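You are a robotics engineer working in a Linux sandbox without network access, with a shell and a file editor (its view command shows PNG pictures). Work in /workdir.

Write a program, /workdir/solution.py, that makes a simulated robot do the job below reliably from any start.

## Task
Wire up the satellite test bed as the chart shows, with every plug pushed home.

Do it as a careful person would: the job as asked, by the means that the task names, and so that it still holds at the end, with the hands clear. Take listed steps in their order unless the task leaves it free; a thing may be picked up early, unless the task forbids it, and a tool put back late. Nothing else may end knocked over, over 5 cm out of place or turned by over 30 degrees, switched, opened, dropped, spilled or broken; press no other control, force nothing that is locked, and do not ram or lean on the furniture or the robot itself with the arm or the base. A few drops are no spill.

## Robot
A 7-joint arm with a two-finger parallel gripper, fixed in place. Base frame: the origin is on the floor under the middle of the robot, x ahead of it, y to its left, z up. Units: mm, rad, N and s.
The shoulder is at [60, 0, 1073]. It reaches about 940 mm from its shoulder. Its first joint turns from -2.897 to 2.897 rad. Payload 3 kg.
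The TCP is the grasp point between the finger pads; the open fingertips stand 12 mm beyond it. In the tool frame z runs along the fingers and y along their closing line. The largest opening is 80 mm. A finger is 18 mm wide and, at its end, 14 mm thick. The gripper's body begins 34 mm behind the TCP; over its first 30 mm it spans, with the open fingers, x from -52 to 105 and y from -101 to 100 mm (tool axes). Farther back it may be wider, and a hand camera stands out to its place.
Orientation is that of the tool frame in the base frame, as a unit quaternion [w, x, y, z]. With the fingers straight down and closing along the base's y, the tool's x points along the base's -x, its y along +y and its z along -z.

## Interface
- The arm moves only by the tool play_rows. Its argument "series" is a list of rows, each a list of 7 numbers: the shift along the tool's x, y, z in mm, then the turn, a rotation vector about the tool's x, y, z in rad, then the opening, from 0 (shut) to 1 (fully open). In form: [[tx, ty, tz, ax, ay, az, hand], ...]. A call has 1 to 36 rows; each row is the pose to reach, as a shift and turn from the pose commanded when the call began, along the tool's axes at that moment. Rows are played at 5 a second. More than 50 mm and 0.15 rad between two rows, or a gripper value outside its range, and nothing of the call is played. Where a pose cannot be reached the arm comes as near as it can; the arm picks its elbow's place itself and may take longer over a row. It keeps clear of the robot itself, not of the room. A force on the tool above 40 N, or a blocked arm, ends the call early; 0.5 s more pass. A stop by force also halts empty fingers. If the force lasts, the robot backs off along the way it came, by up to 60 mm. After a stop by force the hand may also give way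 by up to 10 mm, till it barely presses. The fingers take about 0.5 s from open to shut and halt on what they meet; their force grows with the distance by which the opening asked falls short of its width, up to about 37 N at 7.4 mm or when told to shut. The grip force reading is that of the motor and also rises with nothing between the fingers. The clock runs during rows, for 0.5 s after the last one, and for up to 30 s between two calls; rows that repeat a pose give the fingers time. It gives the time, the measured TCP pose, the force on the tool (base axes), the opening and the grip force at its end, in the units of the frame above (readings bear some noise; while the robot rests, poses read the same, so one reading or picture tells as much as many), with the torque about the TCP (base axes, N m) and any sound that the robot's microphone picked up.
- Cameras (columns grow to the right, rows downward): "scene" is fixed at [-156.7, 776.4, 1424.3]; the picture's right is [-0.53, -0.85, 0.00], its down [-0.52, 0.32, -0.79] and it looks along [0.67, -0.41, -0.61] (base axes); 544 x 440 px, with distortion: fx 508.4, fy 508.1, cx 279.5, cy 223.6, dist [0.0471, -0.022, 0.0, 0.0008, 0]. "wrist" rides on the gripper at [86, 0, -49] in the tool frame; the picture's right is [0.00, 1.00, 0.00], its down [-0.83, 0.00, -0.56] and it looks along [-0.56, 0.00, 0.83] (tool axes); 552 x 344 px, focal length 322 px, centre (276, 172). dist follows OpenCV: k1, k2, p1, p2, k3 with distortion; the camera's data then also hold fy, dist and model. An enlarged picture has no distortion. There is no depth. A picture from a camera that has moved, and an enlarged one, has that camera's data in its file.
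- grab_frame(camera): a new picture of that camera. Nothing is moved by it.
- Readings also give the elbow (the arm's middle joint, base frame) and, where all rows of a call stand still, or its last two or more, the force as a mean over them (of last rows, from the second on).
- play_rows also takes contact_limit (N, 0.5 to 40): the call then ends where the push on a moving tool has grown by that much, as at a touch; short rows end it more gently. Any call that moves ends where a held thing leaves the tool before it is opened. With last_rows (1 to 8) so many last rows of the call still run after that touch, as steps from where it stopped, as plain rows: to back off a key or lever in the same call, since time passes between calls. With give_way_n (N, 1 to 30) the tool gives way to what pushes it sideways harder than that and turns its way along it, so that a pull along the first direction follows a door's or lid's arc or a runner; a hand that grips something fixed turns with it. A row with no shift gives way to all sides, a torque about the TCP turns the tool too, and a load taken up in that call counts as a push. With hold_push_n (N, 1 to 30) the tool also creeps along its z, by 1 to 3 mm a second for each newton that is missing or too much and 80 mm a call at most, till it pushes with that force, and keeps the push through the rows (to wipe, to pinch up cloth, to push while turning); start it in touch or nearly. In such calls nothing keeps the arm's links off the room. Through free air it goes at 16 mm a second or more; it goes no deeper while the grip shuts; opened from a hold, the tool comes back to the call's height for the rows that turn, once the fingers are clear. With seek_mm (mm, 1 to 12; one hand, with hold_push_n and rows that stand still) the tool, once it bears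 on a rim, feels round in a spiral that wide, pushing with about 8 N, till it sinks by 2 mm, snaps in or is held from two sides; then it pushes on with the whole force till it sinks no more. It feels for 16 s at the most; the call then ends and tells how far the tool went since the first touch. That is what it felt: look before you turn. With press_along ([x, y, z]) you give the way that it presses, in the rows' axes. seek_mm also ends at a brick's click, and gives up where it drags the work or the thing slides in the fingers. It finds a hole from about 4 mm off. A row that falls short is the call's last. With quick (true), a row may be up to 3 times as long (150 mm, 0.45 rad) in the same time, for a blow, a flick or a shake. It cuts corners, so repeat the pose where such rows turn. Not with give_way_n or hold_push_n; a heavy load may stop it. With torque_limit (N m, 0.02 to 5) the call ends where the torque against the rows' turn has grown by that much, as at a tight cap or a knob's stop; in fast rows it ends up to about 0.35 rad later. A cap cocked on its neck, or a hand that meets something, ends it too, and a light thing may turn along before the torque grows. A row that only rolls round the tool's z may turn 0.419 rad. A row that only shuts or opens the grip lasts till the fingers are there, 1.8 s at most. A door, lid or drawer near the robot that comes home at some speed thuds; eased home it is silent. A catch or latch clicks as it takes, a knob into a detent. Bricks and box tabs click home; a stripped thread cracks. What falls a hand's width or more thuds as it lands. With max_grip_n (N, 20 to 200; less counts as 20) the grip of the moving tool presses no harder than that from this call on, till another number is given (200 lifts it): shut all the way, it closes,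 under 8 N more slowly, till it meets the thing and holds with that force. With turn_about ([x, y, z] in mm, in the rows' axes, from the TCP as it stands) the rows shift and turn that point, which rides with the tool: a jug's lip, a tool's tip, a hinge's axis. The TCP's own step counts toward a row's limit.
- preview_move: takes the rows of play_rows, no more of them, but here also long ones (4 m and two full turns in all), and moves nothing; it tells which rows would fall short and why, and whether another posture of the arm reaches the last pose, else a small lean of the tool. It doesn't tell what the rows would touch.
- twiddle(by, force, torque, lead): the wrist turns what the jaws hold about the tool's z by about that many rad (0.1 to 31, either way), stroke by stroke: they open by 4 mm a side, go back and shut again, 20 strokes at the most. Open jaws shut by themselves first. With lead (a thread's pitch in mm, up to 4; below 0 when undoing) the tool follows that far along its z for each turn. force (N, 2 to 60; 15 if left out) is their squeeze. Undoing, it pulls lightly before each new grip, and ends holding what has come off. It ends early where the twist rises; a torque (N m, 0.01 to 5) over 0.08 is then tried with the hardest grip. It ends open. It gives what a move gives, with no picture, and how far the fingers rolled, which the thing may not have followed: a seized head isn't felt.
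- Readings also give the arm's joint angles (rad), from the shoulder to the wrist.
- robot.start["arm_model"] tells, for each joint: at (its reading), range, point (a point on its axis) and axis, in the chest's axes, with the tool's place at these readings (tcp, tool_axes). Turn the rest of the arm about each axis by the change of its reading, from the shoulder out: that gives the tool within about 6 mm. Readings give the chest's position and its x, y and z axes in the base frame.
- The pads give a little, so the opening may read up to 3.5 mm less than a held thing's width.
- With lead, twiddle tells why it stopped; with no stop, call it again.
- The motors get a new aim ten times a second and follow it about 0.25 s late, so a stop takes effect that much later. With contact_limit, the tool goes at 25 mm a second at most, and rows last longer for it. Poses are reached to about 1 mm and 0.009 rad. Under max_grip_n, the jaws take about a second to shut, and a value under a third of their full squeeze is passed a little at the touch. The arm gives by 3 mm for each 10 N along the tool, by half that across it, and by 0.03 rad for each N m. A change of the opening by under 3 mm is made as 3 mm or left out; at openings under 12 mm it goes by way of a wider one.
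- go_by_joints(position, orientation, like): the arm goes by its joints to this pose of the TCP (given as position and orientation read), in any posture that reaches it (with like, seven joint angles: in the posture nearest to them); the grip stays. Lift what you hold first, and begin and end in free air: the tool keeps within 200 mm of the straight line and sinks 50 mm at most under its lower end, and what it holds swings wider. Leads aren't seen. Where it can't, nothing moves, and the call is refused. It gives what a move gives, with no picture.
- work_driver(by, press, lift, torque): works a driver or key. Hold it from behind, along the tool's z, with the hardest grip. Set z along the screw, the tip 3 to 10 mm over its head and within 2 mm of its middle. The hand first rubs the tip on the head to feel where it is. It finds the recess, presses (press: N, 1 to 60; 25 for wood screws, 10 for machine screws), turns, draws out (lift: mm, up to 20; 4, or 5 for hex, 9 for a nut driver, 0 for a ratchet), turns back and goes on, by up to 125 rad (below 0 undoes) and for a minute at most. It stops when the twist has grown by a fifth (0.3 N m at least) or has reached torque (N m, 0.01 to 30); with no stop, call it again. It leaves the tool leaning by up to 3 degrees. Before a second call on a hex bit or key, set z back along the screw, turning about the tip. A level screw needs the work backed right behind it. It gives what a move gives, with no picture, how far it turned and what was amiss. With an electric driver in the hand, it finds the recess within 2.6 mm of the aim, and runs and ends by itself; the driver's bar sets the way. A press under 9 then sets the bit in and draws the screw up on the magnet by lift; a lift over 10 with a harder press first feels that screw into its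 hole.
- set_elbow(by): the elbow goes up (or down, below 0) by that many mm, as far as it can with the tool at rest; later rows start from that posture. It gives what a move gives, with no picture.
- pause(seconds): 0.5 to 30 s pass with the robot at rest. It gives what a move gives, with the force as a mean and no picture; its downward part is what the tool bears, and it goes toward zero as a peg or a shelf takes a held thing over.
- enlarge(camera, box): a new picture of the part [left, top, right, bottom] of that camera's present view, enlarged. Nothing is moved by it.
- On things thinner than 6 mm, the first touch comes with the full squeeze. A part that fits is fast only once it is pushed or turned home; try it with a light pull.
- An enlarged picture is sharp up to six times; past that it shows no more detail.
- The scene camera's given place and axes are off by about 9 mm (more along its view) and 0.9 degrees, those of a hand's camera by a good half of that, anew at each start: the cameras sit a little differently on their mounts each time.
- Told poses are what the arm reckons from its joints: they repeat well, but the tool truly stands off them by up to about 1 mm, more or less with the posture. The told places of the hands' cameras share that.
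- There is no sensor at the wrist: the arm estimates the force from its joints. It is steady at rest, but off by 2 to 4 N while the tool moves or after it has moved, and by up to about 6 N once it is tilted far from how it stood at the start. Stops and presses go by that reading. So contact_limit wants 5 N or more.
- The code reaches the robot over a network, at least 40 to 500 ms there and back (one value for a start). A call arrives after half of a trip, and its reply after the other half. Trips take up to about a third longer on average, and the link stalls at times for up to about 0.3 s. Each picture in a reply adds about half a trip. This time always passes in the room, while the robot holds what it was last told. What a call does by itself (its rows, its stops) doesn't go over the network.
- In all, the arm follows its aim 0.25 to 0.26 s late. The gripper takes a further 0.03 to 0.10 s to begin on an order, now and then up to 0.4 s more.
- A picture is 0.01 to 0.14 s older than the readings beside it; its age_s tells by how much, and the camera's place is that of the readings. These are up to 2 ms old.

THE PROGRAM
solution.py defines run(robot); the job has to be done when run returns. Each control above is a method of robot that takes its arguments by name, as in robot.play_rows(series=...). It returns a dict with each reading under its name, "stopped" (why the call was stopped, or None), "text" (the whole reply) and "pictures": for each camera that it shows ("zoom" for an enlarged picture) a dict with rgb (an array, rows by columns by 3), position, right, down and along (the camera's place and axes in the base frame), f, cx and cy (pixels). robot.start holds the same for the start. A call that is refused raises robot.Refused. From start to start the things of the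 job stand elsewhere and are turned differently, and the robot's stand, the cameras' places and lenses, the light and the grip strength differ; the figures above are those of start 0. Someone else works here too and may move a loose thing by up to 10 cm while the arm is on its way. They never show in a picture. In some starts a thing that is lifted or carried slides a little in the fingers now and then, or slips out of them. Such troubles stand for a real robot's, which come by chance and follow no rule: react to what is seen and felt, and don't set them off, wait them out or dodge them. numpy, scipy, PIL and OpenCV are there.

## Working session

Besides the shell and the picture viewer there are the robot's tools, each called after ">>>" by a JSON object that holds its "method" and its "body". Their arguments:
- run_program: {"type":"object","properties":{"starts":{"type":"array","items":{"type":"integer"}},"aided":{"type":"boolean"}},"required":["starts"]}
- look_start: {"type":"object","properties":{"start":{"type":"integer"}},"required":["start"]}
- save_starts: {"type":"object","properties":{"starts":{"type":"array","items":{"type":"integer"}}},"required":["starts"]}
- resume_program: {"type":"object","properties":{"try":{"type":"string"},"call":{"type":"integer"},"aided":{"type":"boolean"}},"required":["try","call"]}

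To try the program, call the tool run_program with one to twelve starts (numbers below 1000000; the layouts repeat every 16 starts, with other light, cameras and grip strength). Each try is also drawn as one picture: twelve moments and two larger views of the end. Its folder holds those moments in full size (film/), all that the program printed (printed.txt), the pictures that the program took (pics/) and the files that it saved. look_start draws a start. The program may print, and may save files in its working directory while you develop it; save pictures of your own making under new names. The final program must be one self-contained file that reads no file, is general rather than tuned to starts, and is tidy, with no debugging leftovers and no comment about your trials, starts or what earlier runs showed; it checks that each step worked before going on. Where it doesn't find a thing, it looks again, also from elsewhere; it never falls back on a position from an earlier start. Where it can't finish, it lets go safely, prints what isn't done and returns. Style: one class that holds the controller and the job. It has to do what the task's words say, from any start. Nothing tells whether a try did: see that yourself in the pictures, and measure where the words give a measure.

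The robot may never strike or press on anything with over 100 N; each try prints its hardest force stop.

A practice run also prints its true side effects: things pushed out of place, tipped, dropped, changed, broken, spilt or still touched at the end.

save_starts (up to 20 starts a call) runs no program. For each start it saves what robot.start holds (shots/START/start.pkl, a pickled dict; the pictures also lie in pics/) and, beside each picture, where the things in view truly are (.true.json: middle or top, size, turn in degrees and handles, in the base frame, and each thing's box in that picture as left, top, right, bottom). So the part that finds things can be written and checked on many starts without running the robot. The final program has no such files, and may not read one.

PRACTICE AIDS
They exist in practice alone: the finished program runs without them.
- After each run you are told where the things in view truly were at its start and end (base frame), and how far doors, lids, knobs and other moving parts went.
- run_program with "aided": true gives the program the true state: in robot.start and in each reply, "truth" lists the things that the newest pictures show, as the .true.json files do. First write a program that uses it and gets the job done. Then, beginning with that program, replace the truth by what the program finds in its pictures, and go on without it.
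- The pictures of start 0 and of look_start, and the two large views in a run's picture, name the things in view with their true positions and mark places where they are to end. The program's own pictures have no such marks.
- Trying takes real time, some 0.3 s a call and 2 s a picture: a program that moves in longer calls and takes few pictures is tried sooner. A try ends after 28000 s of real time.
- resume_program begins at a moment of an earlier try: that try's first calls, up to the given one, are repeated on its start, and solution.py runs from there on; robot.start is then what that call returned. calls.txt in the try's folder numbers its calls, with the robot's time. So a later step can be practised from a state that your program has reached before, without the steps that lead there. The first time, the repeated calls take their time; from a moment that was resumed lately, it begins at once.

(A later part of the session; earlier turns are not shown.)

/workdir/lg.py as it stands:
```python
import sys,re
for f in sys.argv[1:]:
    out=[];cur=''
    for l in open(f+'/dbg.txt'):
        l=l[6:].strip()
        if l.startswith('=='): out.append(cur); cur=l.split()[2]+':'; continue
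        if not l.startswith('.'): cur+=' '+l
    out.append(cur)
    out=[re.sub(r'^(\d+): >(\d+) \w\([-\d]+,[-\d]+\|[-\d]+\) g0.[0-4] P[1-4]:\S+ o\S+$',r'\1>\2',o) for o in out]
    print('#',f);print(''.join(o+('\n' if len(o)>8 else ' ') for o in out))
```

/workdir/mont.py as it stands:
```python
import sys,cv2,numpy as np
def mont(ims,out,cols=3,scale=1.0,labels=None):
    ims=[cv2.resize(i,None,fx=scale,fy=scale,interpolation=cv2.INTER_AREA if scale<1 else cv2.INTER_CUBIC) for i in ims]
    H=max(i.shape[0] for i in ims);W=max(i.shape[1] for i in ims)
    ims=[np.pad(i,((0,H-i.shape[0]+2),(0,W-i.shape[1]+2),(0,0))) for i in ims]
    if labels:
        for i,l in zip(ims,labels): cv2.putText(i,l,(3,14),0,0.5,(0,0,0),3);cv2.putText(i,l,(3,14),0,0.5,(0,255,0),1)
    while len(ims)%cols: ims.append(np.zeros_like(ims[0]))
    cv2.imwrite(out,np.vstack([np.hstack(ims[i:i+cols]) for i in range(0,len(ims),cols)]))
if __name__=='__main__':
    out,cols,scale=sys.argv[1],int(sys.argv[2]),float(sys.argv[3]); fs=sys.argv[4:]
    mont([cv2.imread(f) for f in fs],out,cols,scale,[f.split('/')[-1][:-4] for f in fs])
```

>>> {"method": "run_program", "body": {"starts": [47,37,17,18,20,22]}}

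```text
start 47: the program ran to its end; ended at 945 s after 623 calls; force stops 2, the hardest at 41 N; side effects: none; picture: runs/014_start47/film.png
truly, at the start (base frame, mm): yellow coax lead middle [299.0, 435.0, 744.0]; yellow coax plug middle [309.0, 559.0, 747.0], turned -18.0 degrees; yellow coax plug middle [365.0, 539.0, 747.0], turned -19.0 degrees; red power lead middle [132.0, 577.0, 743.0]; red power plug middle [219.0, 661.0, 747.0], turned -60.0 degrees; red power plug middle [249.0, 609.0, 747.0], turned -60.0 degrees; red power lead middle [485.0, 314.0, 743.0]; red power plug middle [554.0, 414.0, 747.0], turned -49.0 degrees; red power plug middle [593.0, 369.0, 747.0], turned -49.0 degrees; red power lead middle [578.0, 240.0, 743.0]; red power plug middle [667.0, 322.0, 747.0], turned -62.0 degrees; red power plug middle [695.0, 269.0, 747.0], turned -62.0 degrees; blue data lead middle [340.0, 538.0, 743.0]; blue data plug middle [442.0, 604.0, 747.0], turned -72.0 degrees; blue data plug middle [461.0, 547.0, 747.0], turned -72.0 degrees; blue data lead middle [656.0, 78.0, 743.0]
truly, at the end (base frame, mm): yellow coax lead middle [259.0, 642.0, 753.0]; yellow coax plug middle [327.0, 738.0, 770.0], turned -45.0 degrees; yellow coax plug middle [380.0, 684.0, 770.0], turned -45.0 degrees; red power lead middle [454.0, 485.0, 763.0]; red power plug middle [450.0, 612.0, 770.0], turned -44.0 degrees; red power plug middle [510.0, 552.0, 770.0], turned -45.0 degrees; red power lead middle [531.0, 374.0, 751.0]; red power plug middle [545.0, 517.0, 770.0], turned -45.0 degrees; red power plug middle [676.0, 386.0, 770.0], turned -45.0 degrees; red power lead middle [602.0, 318.0, 754.0]; red power plug middle [580.0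, 481.0, 770.0], turned -45.0 degrees; red power plug middle [768.0, 294.0, 770.0], turned -45.0 degrees; blue data lead middle [468.0, 475.0, 755.0]; blue data plug middle [414.0, 647.0, 770.0], turned -45.0 degrees; blue data plug middle [640.0, 421.0, 770.0], turned -45.0 degrees; blue data lead middle [674.0, 224.0, 754.0]
The test bed is wired as the chart shows, with every plug home.

start 37: the program ran to its end; ended at 1117 s after 612 calls; force stops 0; side effects: none; picture: runs/014_start37/film.png
truly, at the start (base frame, mm): yellow coax lead middle [210.0, 598.0, 743.0]; yellow coax plug middle [314.0, 664.0, 747.0], turned -71.0 degrees; yellow coax plug middle [333.0, 607.0, 747.0], turned -71.0 degrees; red power lead middle [103.0, 723.0, 743.0]; red power plug middle [192.0, 805.0, 747.0], turned -62.0 degrees; red power plug middle [220.0, 752.0, 747.0], turned -62.0 degrees; red power lead middle [436.0, 436.0, 743.0]; red power plug middle [521.0, 522.0, 747.0], turned -59.0 degrees; red power plug middle [552.0, 471.0, 747.0], turned -59.0 degrees; red power lead middle [516.0, 354.0, 743.0]; red power plug middle [588.0, 451.0, 747.0], turned -51.0 degrees; red power plug middle [626.0, 404.0, 747.0], turned -51.0 degrees; blue data lead middle [338.0, 508.0, 743.0]; blue data plug middle [423.0, 595.0, 747.0], turned -59.0 degrees; blue data plug middle [454.0, 543.0, 747.0], turned -59.0 degrees; blue data lead middle [571.0, 141.0, 743.0]
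truly, at the end (base frame, mm): yellow coax lead middle [249.0, 677.0, 757.0]; yellow coax plug middle [257.0, 808.0, 770.0], turned -45.0 degrees; yellow coax plug middle [310.0, 755.0, 770.0], turned -45.0 degrees; red power lead middle [321.0, 593.0, 764.0]; red power plug middle [379.0, 683.0, 770.0], turned -45.0 degrees; red power plug middle [439.0, 623.0, 770.0], turned 135.0 degrees; red power lead middle [459.0, 445.0, 751.0]; red power plug middle [474.0, 587.0, 770.0], turned -45.0 degrees; red power plug middle [605.0, 457.0, 770.0], turned -45.0 degrees; red power lead middle [533.0, 387.0, 754.0]; red power plug middle [510.0, 552.0, 770.0], turned -45.0 degrees; red power plug middle [697.0, 365.0, 770.0], turned -46.0 degrees; blue data lead middle [411.0, 562.0, 765.0]; blue data plug middle [569.0, 492.0, 770.0], turned -45.0 degrees; blue data plug middle [343.0, 718.0, 770.0], turned -44.0 degrees; blue data lead middle [603.0, 296.0, 754.0]
The test bed is wired as the chart shows, with every plug home.

start 17: the program ran to its end; ended at 1424 s after 731 calls; force stops 0; side effects: none; picture: runs/014_start17/film.png
truly, at the start (base frame, mm): yellow coax lead middle [248.0, 579.0, 743.0]; yellow coax plug middle [328.0, 673.0, 747.0], turned -54.0 degrees; yellow coax plug middle [363.0, 625.0, 747.0], turned -54.0 degrees; red power lead middle [146.0, 654.0, 743.0]; red power plug middle [236.0, 735.0, 747.0], turned -63.0 degrees; red power plug middle [264.0, 681.0, 747.0], turned -63.0 degrees; red power lead middle [512.0, 339.0, 743.0]; red power plug middle [545.0, 456.0, 747.0], turned -30.0 degrees; red power plug middle [597.0, 426.0, 747.0], turned -30.0 degrees; red power lead middle [564.0, 235.0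, 744.0]; red power plug middle [592.0, 353.0, 747.0], turned -27.0 degrees; red power plug middle [644.0, 326.0, 747.0], turned -28.0 degrees; blue data lead middle [329.0, 419.0, 743.0]; blue data plug middle [404.0, 515.0, 747.0], turned -52.0 degrees; blue data plug middle [440.0, 467.0, 747.0], turned -52.0 degrees; blue data lead middle [634.0, 175.0, 744.0]
truly, at the end (base frame, mm): yellow coax lead middle [310.0, 637.0, 758.0]; yellow coax plug middle [292.0, 773.0, 770.0], turned -44.0 degrees; yellow coax plug middle [345.0, 720.0, 770.0], turned -44.0 degrees; red power lead middle [431.0, 519.0, 762.0]; red power plug middle [414.0, 647.0, 770.0], turned -42.0 degrees; red power plug middle [474.0, 587.0, 770.0], turned -45.0 degrees; red power lead middle [565.0, 355.0, 755.0]; red power plug middle [545.0, 516.0, 770.0], turned -44.0 degrees; red power plug middle [732.0, 329.0, 770.0], turned -46.0 degrees; red power lead middle [527.0, 394.0, 753.0]; red power plug middle [510.0, 552.0, 770.0], turned -44.0 degrees; red power plug middle [641.0, 421.0, 770.0], turned -44.0 degrees; blue data lead middle [432.0, 511.0, 753.0]; blue data plug middle [379.0, 683.0, 770.0], turned -44.0 degrees; blue data plug middle [605.0, 456.0, 770.0], turned -46.0 degrees; blue data lead middle [633.0, 305.0, 756.0]
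The test bed is wired as the chart shows, with every plug home.

start 18: the program ran to its end; ended at 915 s after 545 calls; force stops 0; side effects: none; picture: runs/014_start18/film.png
truly, at the start (base frame, mm): yellow coax lead middle [208.0, 453.0, 743.0]; yellow coax plug middle [295.0, 540.0, 747.0], turned -59.0 degrees; yellow coax plug middle [326.0, 489.0, 747.0], turned -59.0 degrees; red power lead middle [61.0, 480.0, 742.0]; red power plug middle [151.0, 561.0, 747.0], turned -63.0 degrees; red power plug middle [178.0, 508.0, 747.0], turned -63.0 degrees; red power lead middle [355.0, 222.0, 745.0]; red power plug middle [423.0, 324.0, 747.0], turned -45.0 degrees; red power plug middle [467.0, 271.0, 747.0], turned -58.0 degrees; red power lead middle [420.0, 249.0, 743.0]; red power plug middle [510.0, 327.0, 747.0], turned -67.0 degrees; red power plug middle [542.0, 273.0, 747.0], turned -67.0 degrees; blue data lead middle [313.0, 312.0, 745.0]; blue data plug middle [342.0, 431.0, 747.0], turned -29.0 degrees; blue data plug middle [392.0, 401.0, 747.0], turned -30.0 degrees; blue data lead middle [496.0, 69.0, 743.0]
truly, at the end (base frame, mm): yellow coax lead middle [184.0, 629.0, 756.0]; yellow coax plug middle [257.0, 667.0, 770.0], turned -45.0 degrees; yellow coax plug middle [309.0, 614.0, 770.0], turned -45.0 degrees; red power lead middle [325.0, 433.0, 752.0]; red power plug middle [379.0, 541.0, 770.0], turned -45.0 degrees; red power plug middle [439.0, 481.0, 770.0], turned -45.0 degrees; red power lead middle [458.0, 303.0, 753.0]; red power plug middle [474.0, 446.0, 770.0], turned -45.0 degrees; red power plug middle [605.0, 315.0, 770.0], turned -45.0 degrees; red power lead middle [532.0, 246.0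, 754.0]; red power plug middle [510.0, 410.0, 770.0], turned -44.0 degrees; red power plug middle [697.0, 223.0, 770.0], turned -46.0 degrees; blue data lead middle [397.0, 404.0, 756.0]; blue data plug middle [343.0, 577.0, 770.0], turned -45.0 degrees; blue data plug middle [570.0, 350.0, 770.0], turned -45.0 degrees; blue data lead middle [599.0, 160.0, 752.0]
The test bed is wired as the chart shows, with every plug home.

start 20: the program ran to its end; ended at 802 s after 552 calls; force stops 0; side effects: bed red3 lead is still touched; picture: runs/014_start20/film.png
truly, at the start (base frame, mm): yellow coax lead middle [519.0, 113.0, 744.0]; yellow coax plug middle [650.0, 142.0, 747.0], turned -87.0 degrees; yellow coax plug middle [628.0, 78.0, 747.0], turned -92.0 degrees; red power lead middle [615.0, 157.0, 743.0]; red power plug middle [734.0, 132.0, 747.0], turned -115.0 degrees; red power plug middle [707.0, 78.0, 747.0], turned -113.0 degrees; red power lead middle [609.0, -104.0, 745.0]; red power plug middle [728.0, -163.0, 747.0], turned -120.0 degrees; red power plug middle [675.0, -185.0, 747.0], turned -124.0 degrees; red power lead middle [613.0, -284.0, 743.0]; red power plug middle [734.0, -276.0, 747.0], turned -100.0 degrees; red power plug middle [723.0, -335.0, 747.0], turned -100.0 degrees; blue data lead middle [607.0, -60.0, 743.0]; blue data plug middle [698.0, 19.0, 747.0], turned -65.0 degrees; blue data plug middle [724.0, -35.0, 747.0], turned -65.0 degrees; blue data lead middle [588.0, -464.0, 743.0]
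truly, at the end (base frame, mm): yellow coax lead middle [661.0, 160.0, 755.0]; yellow coax plug middle [753.0, 165.0, 770.0], turned -90.0 degrees; yellow coax plug middle [753.0, 240.0, 770.0], turned -89.0 degrees; red power lead middle [639.0, 40.0, 752.0]; red power plug middle [751.0, 65.0, 770.0], turned -90.0 degrees; red power plug middle [751.0, -20.0, 770.0], turned -90.0 degrees; red power lead middle [601.0, -120.0, 747.0]; red power plug middle [751.0, -120.0, 770.0], turned -90.0 degrees; red power plug middle [660.0, -209.0, 747.0], turned -118.0 degrees; red power lead middle [645.0, -164.0, 815.0]; red power plug middle [750.0, -71.0, 771.0], turned -86.0 degrees; blue data lead middle [667.0, -45.0, 756.0]; blue data plug middle [750.0, 115.0, 770.0], turned -90.0 degrees; blue data plug middle [750.0, -205.0, 770.0], turned -90.0 degrees; blue data lead middle [635.0, -368.0, 754.0]; blue data plug middle [750.0, -305.0, 770.0], turned -90.0 degrees
Not finished: the hand is caught in the leads. Sockets without a plug, counted from the left: [11].

start 22: the program ran to its end; ended at 952 s after 591 calls; force stops 0; side effects: none; picture: runs/014_start22/film.png
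truly, at the start (base frame, mm): yellow coax lead middle [414.0, 458.0, 743.0]; yellow coax plug middle [428.0, 578.0, 747.0], turned -21.0 degrees; yellow coax plug middle [483.0, 562.0, 747.0], turned -23.0 degrees; red power lead middle [248.0, 466.0, 743.0]; red power plug middle [328.0, 558.0, 747.0], turned -55.0 degrees; red power plug middle [362.0, 509.0, 747.0], turned -55.0 degrees; red power lead middle [493.0, 236.0, 743.0]; red power plug middle [552.0, 330.0, 747.0], turned -45.0 degrees; red power plug middle [598.0, 309.0, 747.0], turned -48.0 degrees; red power lead middle [598.0, 201.0, 743.0]; red power plug middle [689.0, 282.0, 747.0], turned -63.0 degrees; red power plug middle [716.0, 228.0, 747.0], turned -63.0 degrees; blue data lead middle [471.0, 359.0, 743.0]; blue data plug middle [521.0, 460.0, 747.0], turned -38.0 degrees; blue data plug middle [572.0, 437.0, 747.0], turned -50.0 degrees; blue data lead middle [655.0, 37.0, 743.0]
truly, at the end (base frame, mm): yellow coax lead middle [288.0, 654.0, 756.0]; yellow coax plug middle [363.0, 702.0, 770.0], turned -45.0 degrees; yellow coax plug middle [415.0, 649.0, 770.0], turned -45.0 degrees; red power lead middle [435.0, 462.0, 753.0]; red power plug middle [485.0, 577.0, 770.0], turned -45.0 degrees; red power plug middle [545.0, 517.0, 770.0], turned -45.0 degrees; red power lead middle [565.0, 339.0, 753.0]; red power plug middle [580.0, 481.0, 770.0], turned -45.0 degrees; red power plug middle [711.0, 351.0, 770.0], turned -45.0 degrees; red power lead middle [639.0, 281.0, 754.0]; red power plug middle [616.0, 446.0, 770.0], turned -44.0 degrees; red power plug middle [803.0, 259.0, 770.0], turned -45.0 degrees; blue data lead middle [504.0, 440.0, 753.0]; blue data plug middle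 [449.0, 612.0, 770.0], turned -45.0 degrees; blue data plug middle [675.0, 386.0, 770.0], turned -46.0 degrees; blue data lead middle [709.0, 189.0, 753.0]
The test bed is wired as the chart shows, with every plug home.
```

```bash
cd /workdir; python lg.py runs/014_*; python mont.py v/a.png 2 0.7 $(for d in runs/014_*; do ls $d/*_over.png | tail -1; done)
```

```text
# runs/014_start17
 1: >6 r(-61,-66|15) g0.0 NOSNAP[-6.3 -0.1 -0.2]:2.4 B [-14.9 0.4 4.6] o0.3
2>11 3: >10 r(-45,-122|3) g0.0 NOSNAP[-9.3 -0.1 0.2]:2.4 B [-14.7 0.3 4.2] o-0.1
4: >0 y(-62,242|-9) g0.1 NOSNAP[-7.9 -0.1 0.1]:2.0 B [-14.7 0.2 3.8] o0.4
5: >1 y(-69,184|-22) g0.0 B [-14.5 0.4 3.8] B [-14.9 0.1 4.0] P3:1.2 o1.2 PRESS_HOME -0.5
6: VIEWS 2 >7 b(-127,17|-8) g0.0 NOSNAP[-7.3 -0.2 -0.7]:0.1 o0.3
7: VIEWS 2 >2 b(-115,71|38) g0.0 P3:-0.2 o0.2
8: VIEWS 2 >5 r(-100,-173|18) g0.0 P3:-0.1 o0.1
9: VIEWS 2 >3 r(-82,351|-18) g4.8TOW[-100 45][-103 12 6]e0
10: >8 r(-25,-226,8.1|23,3,0) g0.7[-1 1 9]e0 P3:-0.3 o0.2
11: >3 r(-179,395|-23) g0.0 NOSNAP[-6.8 0.0 -0.2]:2.4 B [-14.9 0.3 4.0] o-0.3
12: >9 b(-90,-381|-62) g3.3MAKESHIFT[0 0 6]e0 ! in withdraw to [-94 -382 180] at [-95 -382 179] None thud PUT_DOWN
13: >4 r(-125,294|82) g0.0 ! in carry to [-70 78 70] at [-79 125 70] guard FAILED carry (12.7) ! in carry to [-82 101 70] at [-79 120 70] guard FAILED carry (12.7) PUT_DOWN
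14: >4 r(-69,143,10.7|3,12,-0) g6.3TOW[-38 -32][-97 -75 2]e0
15: >4 r(-121,164|60) g5.4TOW[-40 -102][-142 -22 6]e0 ! in tow to [-214 -72 16] at [-193 -22 18] guard
16: >9 b(-116,-358|-34) g0.0 NOSNAP[-5.9 -0.0 0.1]:0.2 o-0.3
17: >4 r(-133,118|79) g0.0 ! in <genexpr> to [-134 118 14] at [-133 118 16] guard FAILED close_on (22.3)
18: >4 r(-134,118|79) g1.3[6 0 6]e0 ! in <genexpr> to [-133 124 14] at [-132 125 16] guard FAILED close_on (22.3)
19: >4 r(-134,118|80) g2.4[-1 1 10]e25 NOSNAP[-6.8 0.1 0.1]:2.5 B [-15.2 -0.1 3.1] o0.2
20: o0.4 o0.3 o0.1 o0.5 o-0.2 o-0.2 o0.1 o-0.1 o-0.1 o-0.3 o-0.3 o0.4 END real 1683 3-4 5-8 6-10 2-7 9-11 0-1 j [-0.4 0.8 -0.9 0.1 -1.0] [0.8 2.4 0.5 2.0 1.4]

# runs/014_start18
 1: >6 r(-77,-81|-22) g0.0 NOSNAP[-6.9 0.1 -0.2]:-0.4 o-0.3
2>9 3: >10 r(-91,-143|-18) g0.0 NOSNAP[-6.1 -0.0 -0.5]:0.8 o-0.6
4>8 5: >11 b(-188,-346|-59) g0.0 NOSNAP[-6.8 -0.2 0.2]:0.4 o-0.5
6>1 7>7 8: >3 r(-165,338|-18) g0.0 B [-12.4 -0.3 5.1] NOSNAP[-7.1 0.2 -0.4]:0.2 o-0.3
9: >0 y(-51,221|-14) g0.3 B [-15.4 -0.0 4.5] B [-15.3 -0.0 4.6] NOSNAP[-7.5 0.3 -0.2]:2.3 B [-15.4 0.3 4.7] o0.2
10: >5 r(-106,-3|52) g0.0 NOSNAP[-6.7 0.0 0.0]:0.2 o-0.3
11: >4 r(-109,187|-11) g2.4[0 -1 9]e-31 B [-11.3 0.2 4.3] B [-11.3 -0.2 4.0] NOSNAP[-7.9 0.2 0.3]:-0.9 o0.1
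12: >2 b(-120,106|48) g0.0 NOSNAP[-7.1 0.2 -0.8]:-0.4 B [-12.4 0.1 3.2] o-0.0
13: o0.0 o-0.1 o-0.1 o-0.2 o-0.3 o-0.1 o-0.3 o-0.1 o-0.5 o-0.7 o-0.3 o-0.4 END real 1111 3-4 5-8 6-10 2-7 9-11 0-1 j [-0.8 1.3 -0.9 -0.1 -1.1] [0.6 2.7 0.9 2.0 1.5]

# runs/014_start20
 1: >6 r(-40,-64|-30) g0.6[-1 -1 10]e0 NOSNAP[-7.2 -0.3 0.2]:0.1 o0.1
2: >7 b(-44,61|25) g3.3MAKESHIFT[0 0 6]e0 PUT_DOWN
3: >7 b(-75,49|9) g0.0 NOSNAP[-6.4 -0.3 -0.3]:-0.3 o0.2
4>4 5>5 6: >0 y(-142,175|-2) g0.0 NOSNAP[-6.2 -0.2 -0.3]:0.5 o0.3
7: >3 r(-28,230|-0) g0.0 NOSNAP[-7.3 0.1 -0.2]:-0.2 o-0.1
8: >1 y(-92,166|-84) g1.3[0 -1 9]e15 B [-16.0 0.1 3.9] B [-15.4 0.4 4.4] NOSNAP[-6.7 0.1 -1.4]:3.7 B [-16.1 -0.1 3.7] o-0.2
9: >2 b(-69,113|37) g3.5MAKESHIFT[-0 1 10]e0 PUT_DOWN
10: >2 b(-147,100|69) g0.0 NOSNAP[-6.5 0.2 0.5]:-0.0 o-0.0
11: VIEWS 2 >8 r(-51,-219|-55) g0.6[-1 -1 10]e0 NOSNAP[-6.0 0.1 -0.1]:0.9 o-0.1
12: VIEWS 2 >9 b(-91,-287|28) g0.0 P3:-0.1 o0.2
13: VIEWS 2 >11 b(-62,-334|-6) g0.2 P3:-0.1 o0.4
14: VIEWS 2 >10 r(-57,-103|-9) g4.2TOW[-69 12][-62 2 6]e0 ! in withdraw to [-188 -79 180] at [-185 -79 84] guard ! in withdraw to [-191 -78 80] at [-186 -79 83] guard ! in withdraw to [-188 -79 180] at [-181 -79 97] guard ! in withdraw to [-181 -85 180] at [-175 -82 106] guard ! in withdraw to [-177 -72 180] at [-172 -71 114] guard ! in withdraw to [-179 -76 109] at [-174 -73 109] guard ! in withdraw to [-178 -74 180] at [-171 -72 116] guard ! in withdraw to [-179 -71 180] at [-171 -70 117] guard ! in work to [-175 -70 193] at [-172 -69 117] guard END real 1104 3-4 5-8 6-None 2-7 9-11 0-1 j [-0.4 0.9 -0.3 0.1 -1.2] [0.3 2.5 0.5 2.0 1.5]

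# runs/014_start22
 1: >1 y(-31,151|22) g0.6[-1 1 10]e0 NOSNAP[-7.8 -0.1 0.0]:2.6 B [-15.2 -0.0 3.4] o-0.1
2: >0 y(-58,203|16) g0.0 B [-14.8 0.0 3.6] B [-14.7 0.1 3.4] NOSNAP[-7.1 -0.3 0.3]:2.4 B [-14.6 0.0 3.2] o-0.2
3>7 4: >2 b(-73,50|25) g0.0 NOSNAP[-6.8 0.1 -0.3]:-0.2 o-0.2
5>5 6>4 7: >3 r(-133,255|48) g0.0 NOSNAP[-8.5 -0.2 0.0]:2.0 B [-14.4 0.0 3.3] o-0.2
8>6 9: >8 r(-121,-106|-38) g0.0 NOSNAP[-9.2 0.0 0.4]:2.6 B [-14.7 -0.0 2.4] FAILED holds_well (12.6) B [-11.8 0.1 2.5] FAILED holds_well (12.5) ! in insert to [-36 -158 41] at [-45 -157 41] None pop FAILED insert (12.5) ! in put_down to [-82 -157 14] at [-82 -156 17] guard PUT_DOWN
10: >10 r(-108,-222|-57) g0.0 NOSNAP[-7.1 0.1 0.3]:0.4 o-0.5
11: >8 r(-61,-165|-32) g0.3 NOSNAP[-7.5 0.2 0.1]:1.4 o-0.6
12: >9 b(-166,-296|7) g0.0 NOSNAP[-6.0 0.2 -0.3]:0.4 o-0.7
13: >11 b(-150,-352|-50) g0.2 NOSNAP[-6.4 -0.5 -0.1]:0.2 o-0.4
14: o-0.1 o-0.2 o-0.2 o-0.2 o-0.2 o-0.4 o-0.2 o-0.4 o-0.2 o-0.6 o-0.8 o-0.1 END real 1143 3-4 5-8 6-10 2-7 9-11 0-1 j [-0.6 0.8 -0.5 0.1 -1.0] [0.4 2.4 0.6 2.0 0.8]

# runs/014_start37
 1>0 2: >1 y(-104,147|-42) g0.1 NOSNAP[-9.0 0.2 -0.5]:0.8 o0.3
3: >2 b(-63,12|-14) g0.0 B [-12.9 0.8 4.1] P3:0.1 o0.4
4: >5 r(-31,-51|-14) g0.3 NOSNAP[-5.5 0.0 -0.2]:1.7 B [-14.5 0.1 3.8] o0.1
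5: >10 r(-41,-209|-6) g0.0 NOSNAP[-7.5 -0.1 -0.1]:-0.2 o0.3
6: >6 r(-34,-152|9) g0.2 NOSNAP[-7.4 0.2 0.3]:2.1 B [-14.7 0.1 3.3] o0.2
7: >8 r(-46,-109|-14) g0.0 NOSNAP[-7.5 0.1 0.0]:-0.1 o0.4
8: >7 b(-52,79|-51) g3.5MAKESHIFT[-0 -1 10]e0 PUT_DOWN
9: >7 b(-72,80|-50) g3.3MAKESHIFT[0 0 6]e0 PUT_DOWN
10: >9 b(-149,-323|2) g0.0 NOSNAP[-6.9 0.2 -0.4]:-0.1 o-0.0
11>11 12: >3 r(-64,382|-17) g0.3 NOSNAP[-6.4 0.1 -0.3]:0.3 o0.2
13: >7 b(-73,82|-50) g4.1TOW[-28 41][-54 6 6]e0
14: >7 b(-101,124|-56) g0.0 NOSNAP[-6.9 0.1 -0.1]:-0.4 o0.4
15: >4 r(-73,311|11) g0.2 NOSNAP[-6.7 -0.0 0.4]:-0.1 o0.2
16: o0.0 o0.2 o0.2 o0.1 o0.1 o0.3 o0.2 o-0.0 o0.4 o0.5 o0.4 o0.2 END real 1251 3-4 5-8 6-10 2-7 9-11 0-1 j [-0.2 0.9 -0.7 0.1 -0.4] [0.6 2.4 0.1 2.0 1.8]

# runs/014_start47
 1: >2 b(-29,164|-26) g3.5MAKESHIFT[-1 -0 8]e0 PUT_DOWN
2: >5 r(-84,-51|-4) g0.0 NOSNAP[-7.0 0.0 -0.3]:2.1 B [-14.9 -0.0 4.3] o0.2
3: >6 r(-69,-195|-17) g0.0 NOSNAP[-6.6 -0.0 0.2]:1.9 B [-14.8 -0.0 4.0] o-0.2
4: >8 r(-85,-109|-26) g0.0 NOSNAP[-7.8 -0.0 0.5]:1.9 B [-14.8 -0.0 3.0] o-0.0
5: >2 b(-73,225|-14) g0.0 NOSNAP[-6.5 0.4 0.0]:0.2 o-0.4
6: >7 b(-55,110|-30) g0.3 NOSNAP[-9.1 0.4 -0.2]:0.0 o0.0
7: >1 y(-116,76|52) g4.2TOW[-69 -14][-44 37 6]e0
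8: >10 r(-85,-247|-49) g0.3 B [-13.9 -0.9 4.2] P3:-0.1 o0.1
9: >9 b(-136,-320|6) g0.0 NOSNAP[-6.8 -0.2 -0.0]:0.0 o0.0
10>11 11>3 12: >0 y(-177,84|30) g0.0 B [-14.7 -0.2 4.2] B [-14.9 0.1 4.6] NOSNAP[-7.8 -0.4 -0.4]:2.1 B [-15.0 0.1 4.5] o0.2
13: >1 y(-115,71|43) g1.4[-1 -1 10]e15 B [-4.7 -0.1 5.1] B [-4.4 0.1 4.7] FAILED holds_well (12.6) FAILED insert (12.6) PUT_DOWN
14: >1 y(-67,264,9.6|5,13,-0) g0.0 B [-17.6 -0.1 3.5] B [-17.3 0.1 4.0] NOSNAP[-6.0 -0.0 -0.3]:5.8 B [-17.9 0.1 3.6] ! in withdraw to [-10 262 110] at [-9 261 45] guard o0.0
15: >4 r(-122,273|88) g0.2 NOSNAP[-6.2 -0.3 -0.4]:0.8 o0.1
16: o0.0 o-0.0 o-0.3 o0.1 o0.2 o0.0 o0.1 o0.0 o0.0 o-0.2 o-0.0 o0.2 END real 1231 3-4 5-8 6-10 2-7 9-11 0-1 j [-0.1 0.9 -0.7 0.1 -0.8] [0.8 2.5 0.2 2.0 1.3]
```

```bash
cd /workdir && ls runs/014_start20/film; python - <<'E'
import cv2
im=cv2.imread('/workdir/runs/014_start20/film.png'); cv2.imwrite('/workdir/v/b.png',im[600:])
E
awk '/== cycle 14 /{p=1} /== cycle 15 /{p=0} p' runs/014_start47/dbg.txt; grep STOP runs/014_start47/dbg.txt
```

```text
00_0s.png
01_35s.png
02_59s.png
03_98s.png
04_147s.png
05_185s.png
06_261s.png
07_329s.png
08_460s.png
09_632s.png
10_706s.png
11_802s.png
  760 == cycle 14 call 486 real 1023
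  763 . joints [0.5 0.1 0.3 1.3 -0.0 2.0 0.0]
  763 >1
  773 y(-67,264,9.6|5,13,-0)
  773 g0.0
  782 B [-17.6 -0.1 3.5]
  786 B [-17.3 0.1 4.0]
  792 . P [-6.  -0.  -0.3]
  795 .   [-1.5 -0.2 -0.4]F-11,-2,2
  797 .   SNAP[ 3.5 -0.1 -0.4]F-15,-3,1
  798 .   [ 3.7 -0.  -0.4]F-26,-5,3
  802 .   [ 5.1 -0.3 -0.7]F-28,-4,1
  805 .   [ 5.6 -0.1 -0.9]F-27,-2,0
  809 .   [ 5.8 -0.3 -0.9]F-32,-3,2
  810 .   [ 5.8 -0.3 -0.6]F1,5,-5
  810 NOSNAP[-6.0 -0.0 -0.3]:5.8
  810 B [-17.9 0.1 3.6]
  813 ! in withdraw to [-10 262 110] at [-9 261 45] guard 
  821 o0.0
  694 .   STOP[ 2.2 -0.3 -0.3]F-7,-5,5
  695 .   STOP[ 2.1 -0.1 -1.1]F-8,-5,6
```

View /workdir/v/b.png

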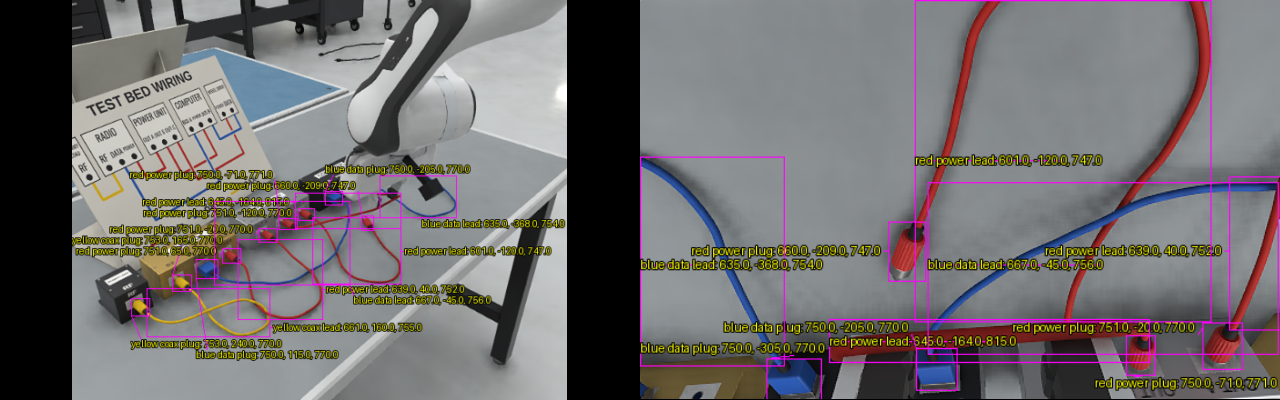

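```bash
cd /workdir && python - <<'E'
import cv2
from mont import mont
a=cv2.imread('/workdir/runs/014_start20/film/11_802s.png'); print(a.shape)
h,w=a.shape[:2]
mont([cv2.resize(a[int(h*.35):int(h*.85),int(w*.25):int(w*.85)],None,fx=2.4,fy=2.4,interpolation=cv2.INTER_CUBIC), cv2.resize(cv2.imread('runs/014_start20/14_over.png')[130:,100:600],None,fx=1.5,fy=1.5)],'v/b.png',2)
E
tail -22 runs/014_start20/calls.txt | tr '\n' ';'
```

```text
(400, 640, 3)
531 769.4 s play_rows;532 770.7 s play_rows;533 770.7 s enlarge;534 773.9 s play_rows;535 774.9 s play_rows;536 776.4 s play_rows;537 777.4 s play_rows;538 780.5 s play_rows;539 781.9 s play_rows;540 785.5 s play_rows;541 787.0 s play_rows;542 788.6 s play_rows;543 789.9 s play_rows;544 791.5 s play_rows;545 793.0 s play_rows;546 794.5 s play_rows;547 796.2 s play_rows;548 797.5 s play_rows;549 798.6 s play_rows;550 799.9 s play_rows;551 801.1 s play_rows;552 802.3 s play_rows;
```

View /workdir/v/b.png

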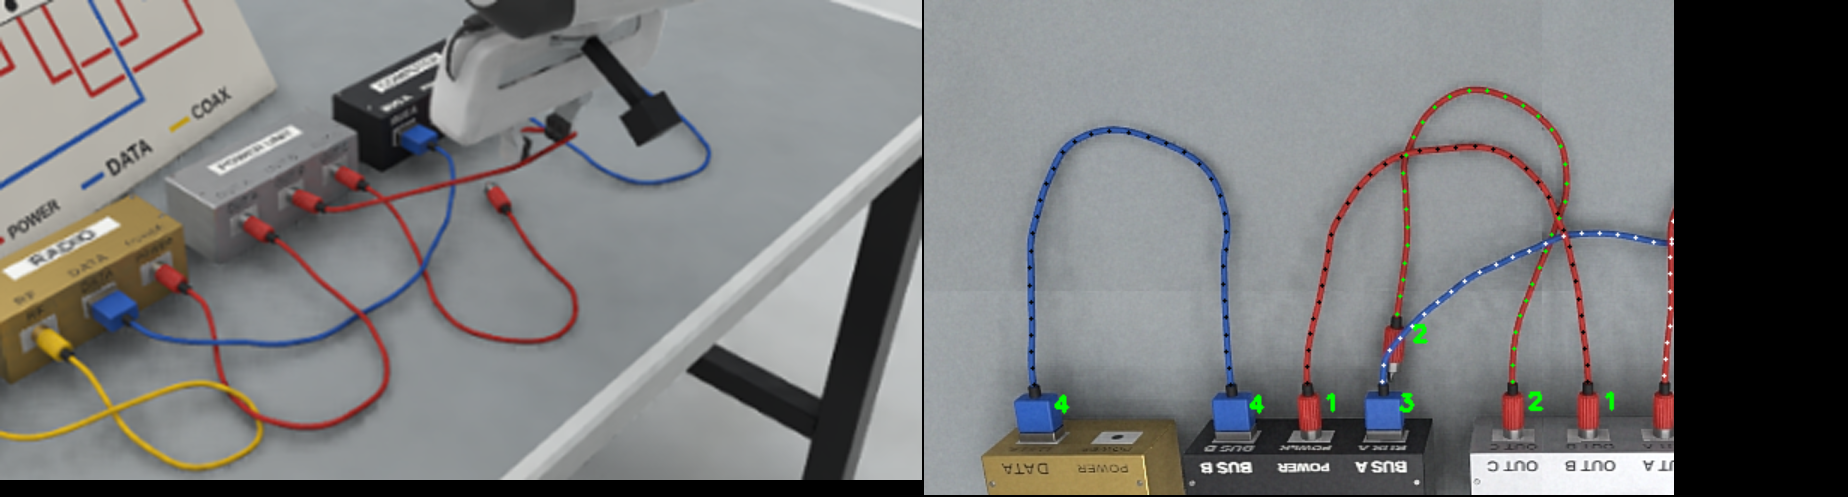

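```bash
cd /workdir && python - <<'E'
import cv2
from mont import mont
ks=[1,4,6,9,11,12,13,14,15,16,17,20]
mont([cv2.imread('runs/014_start17/%02d_over.png'%k)[60:,60:] for k in ks],'v/a.png',3,0.66,[str(k) for k in ks])
E
```

```text
(no output)
```

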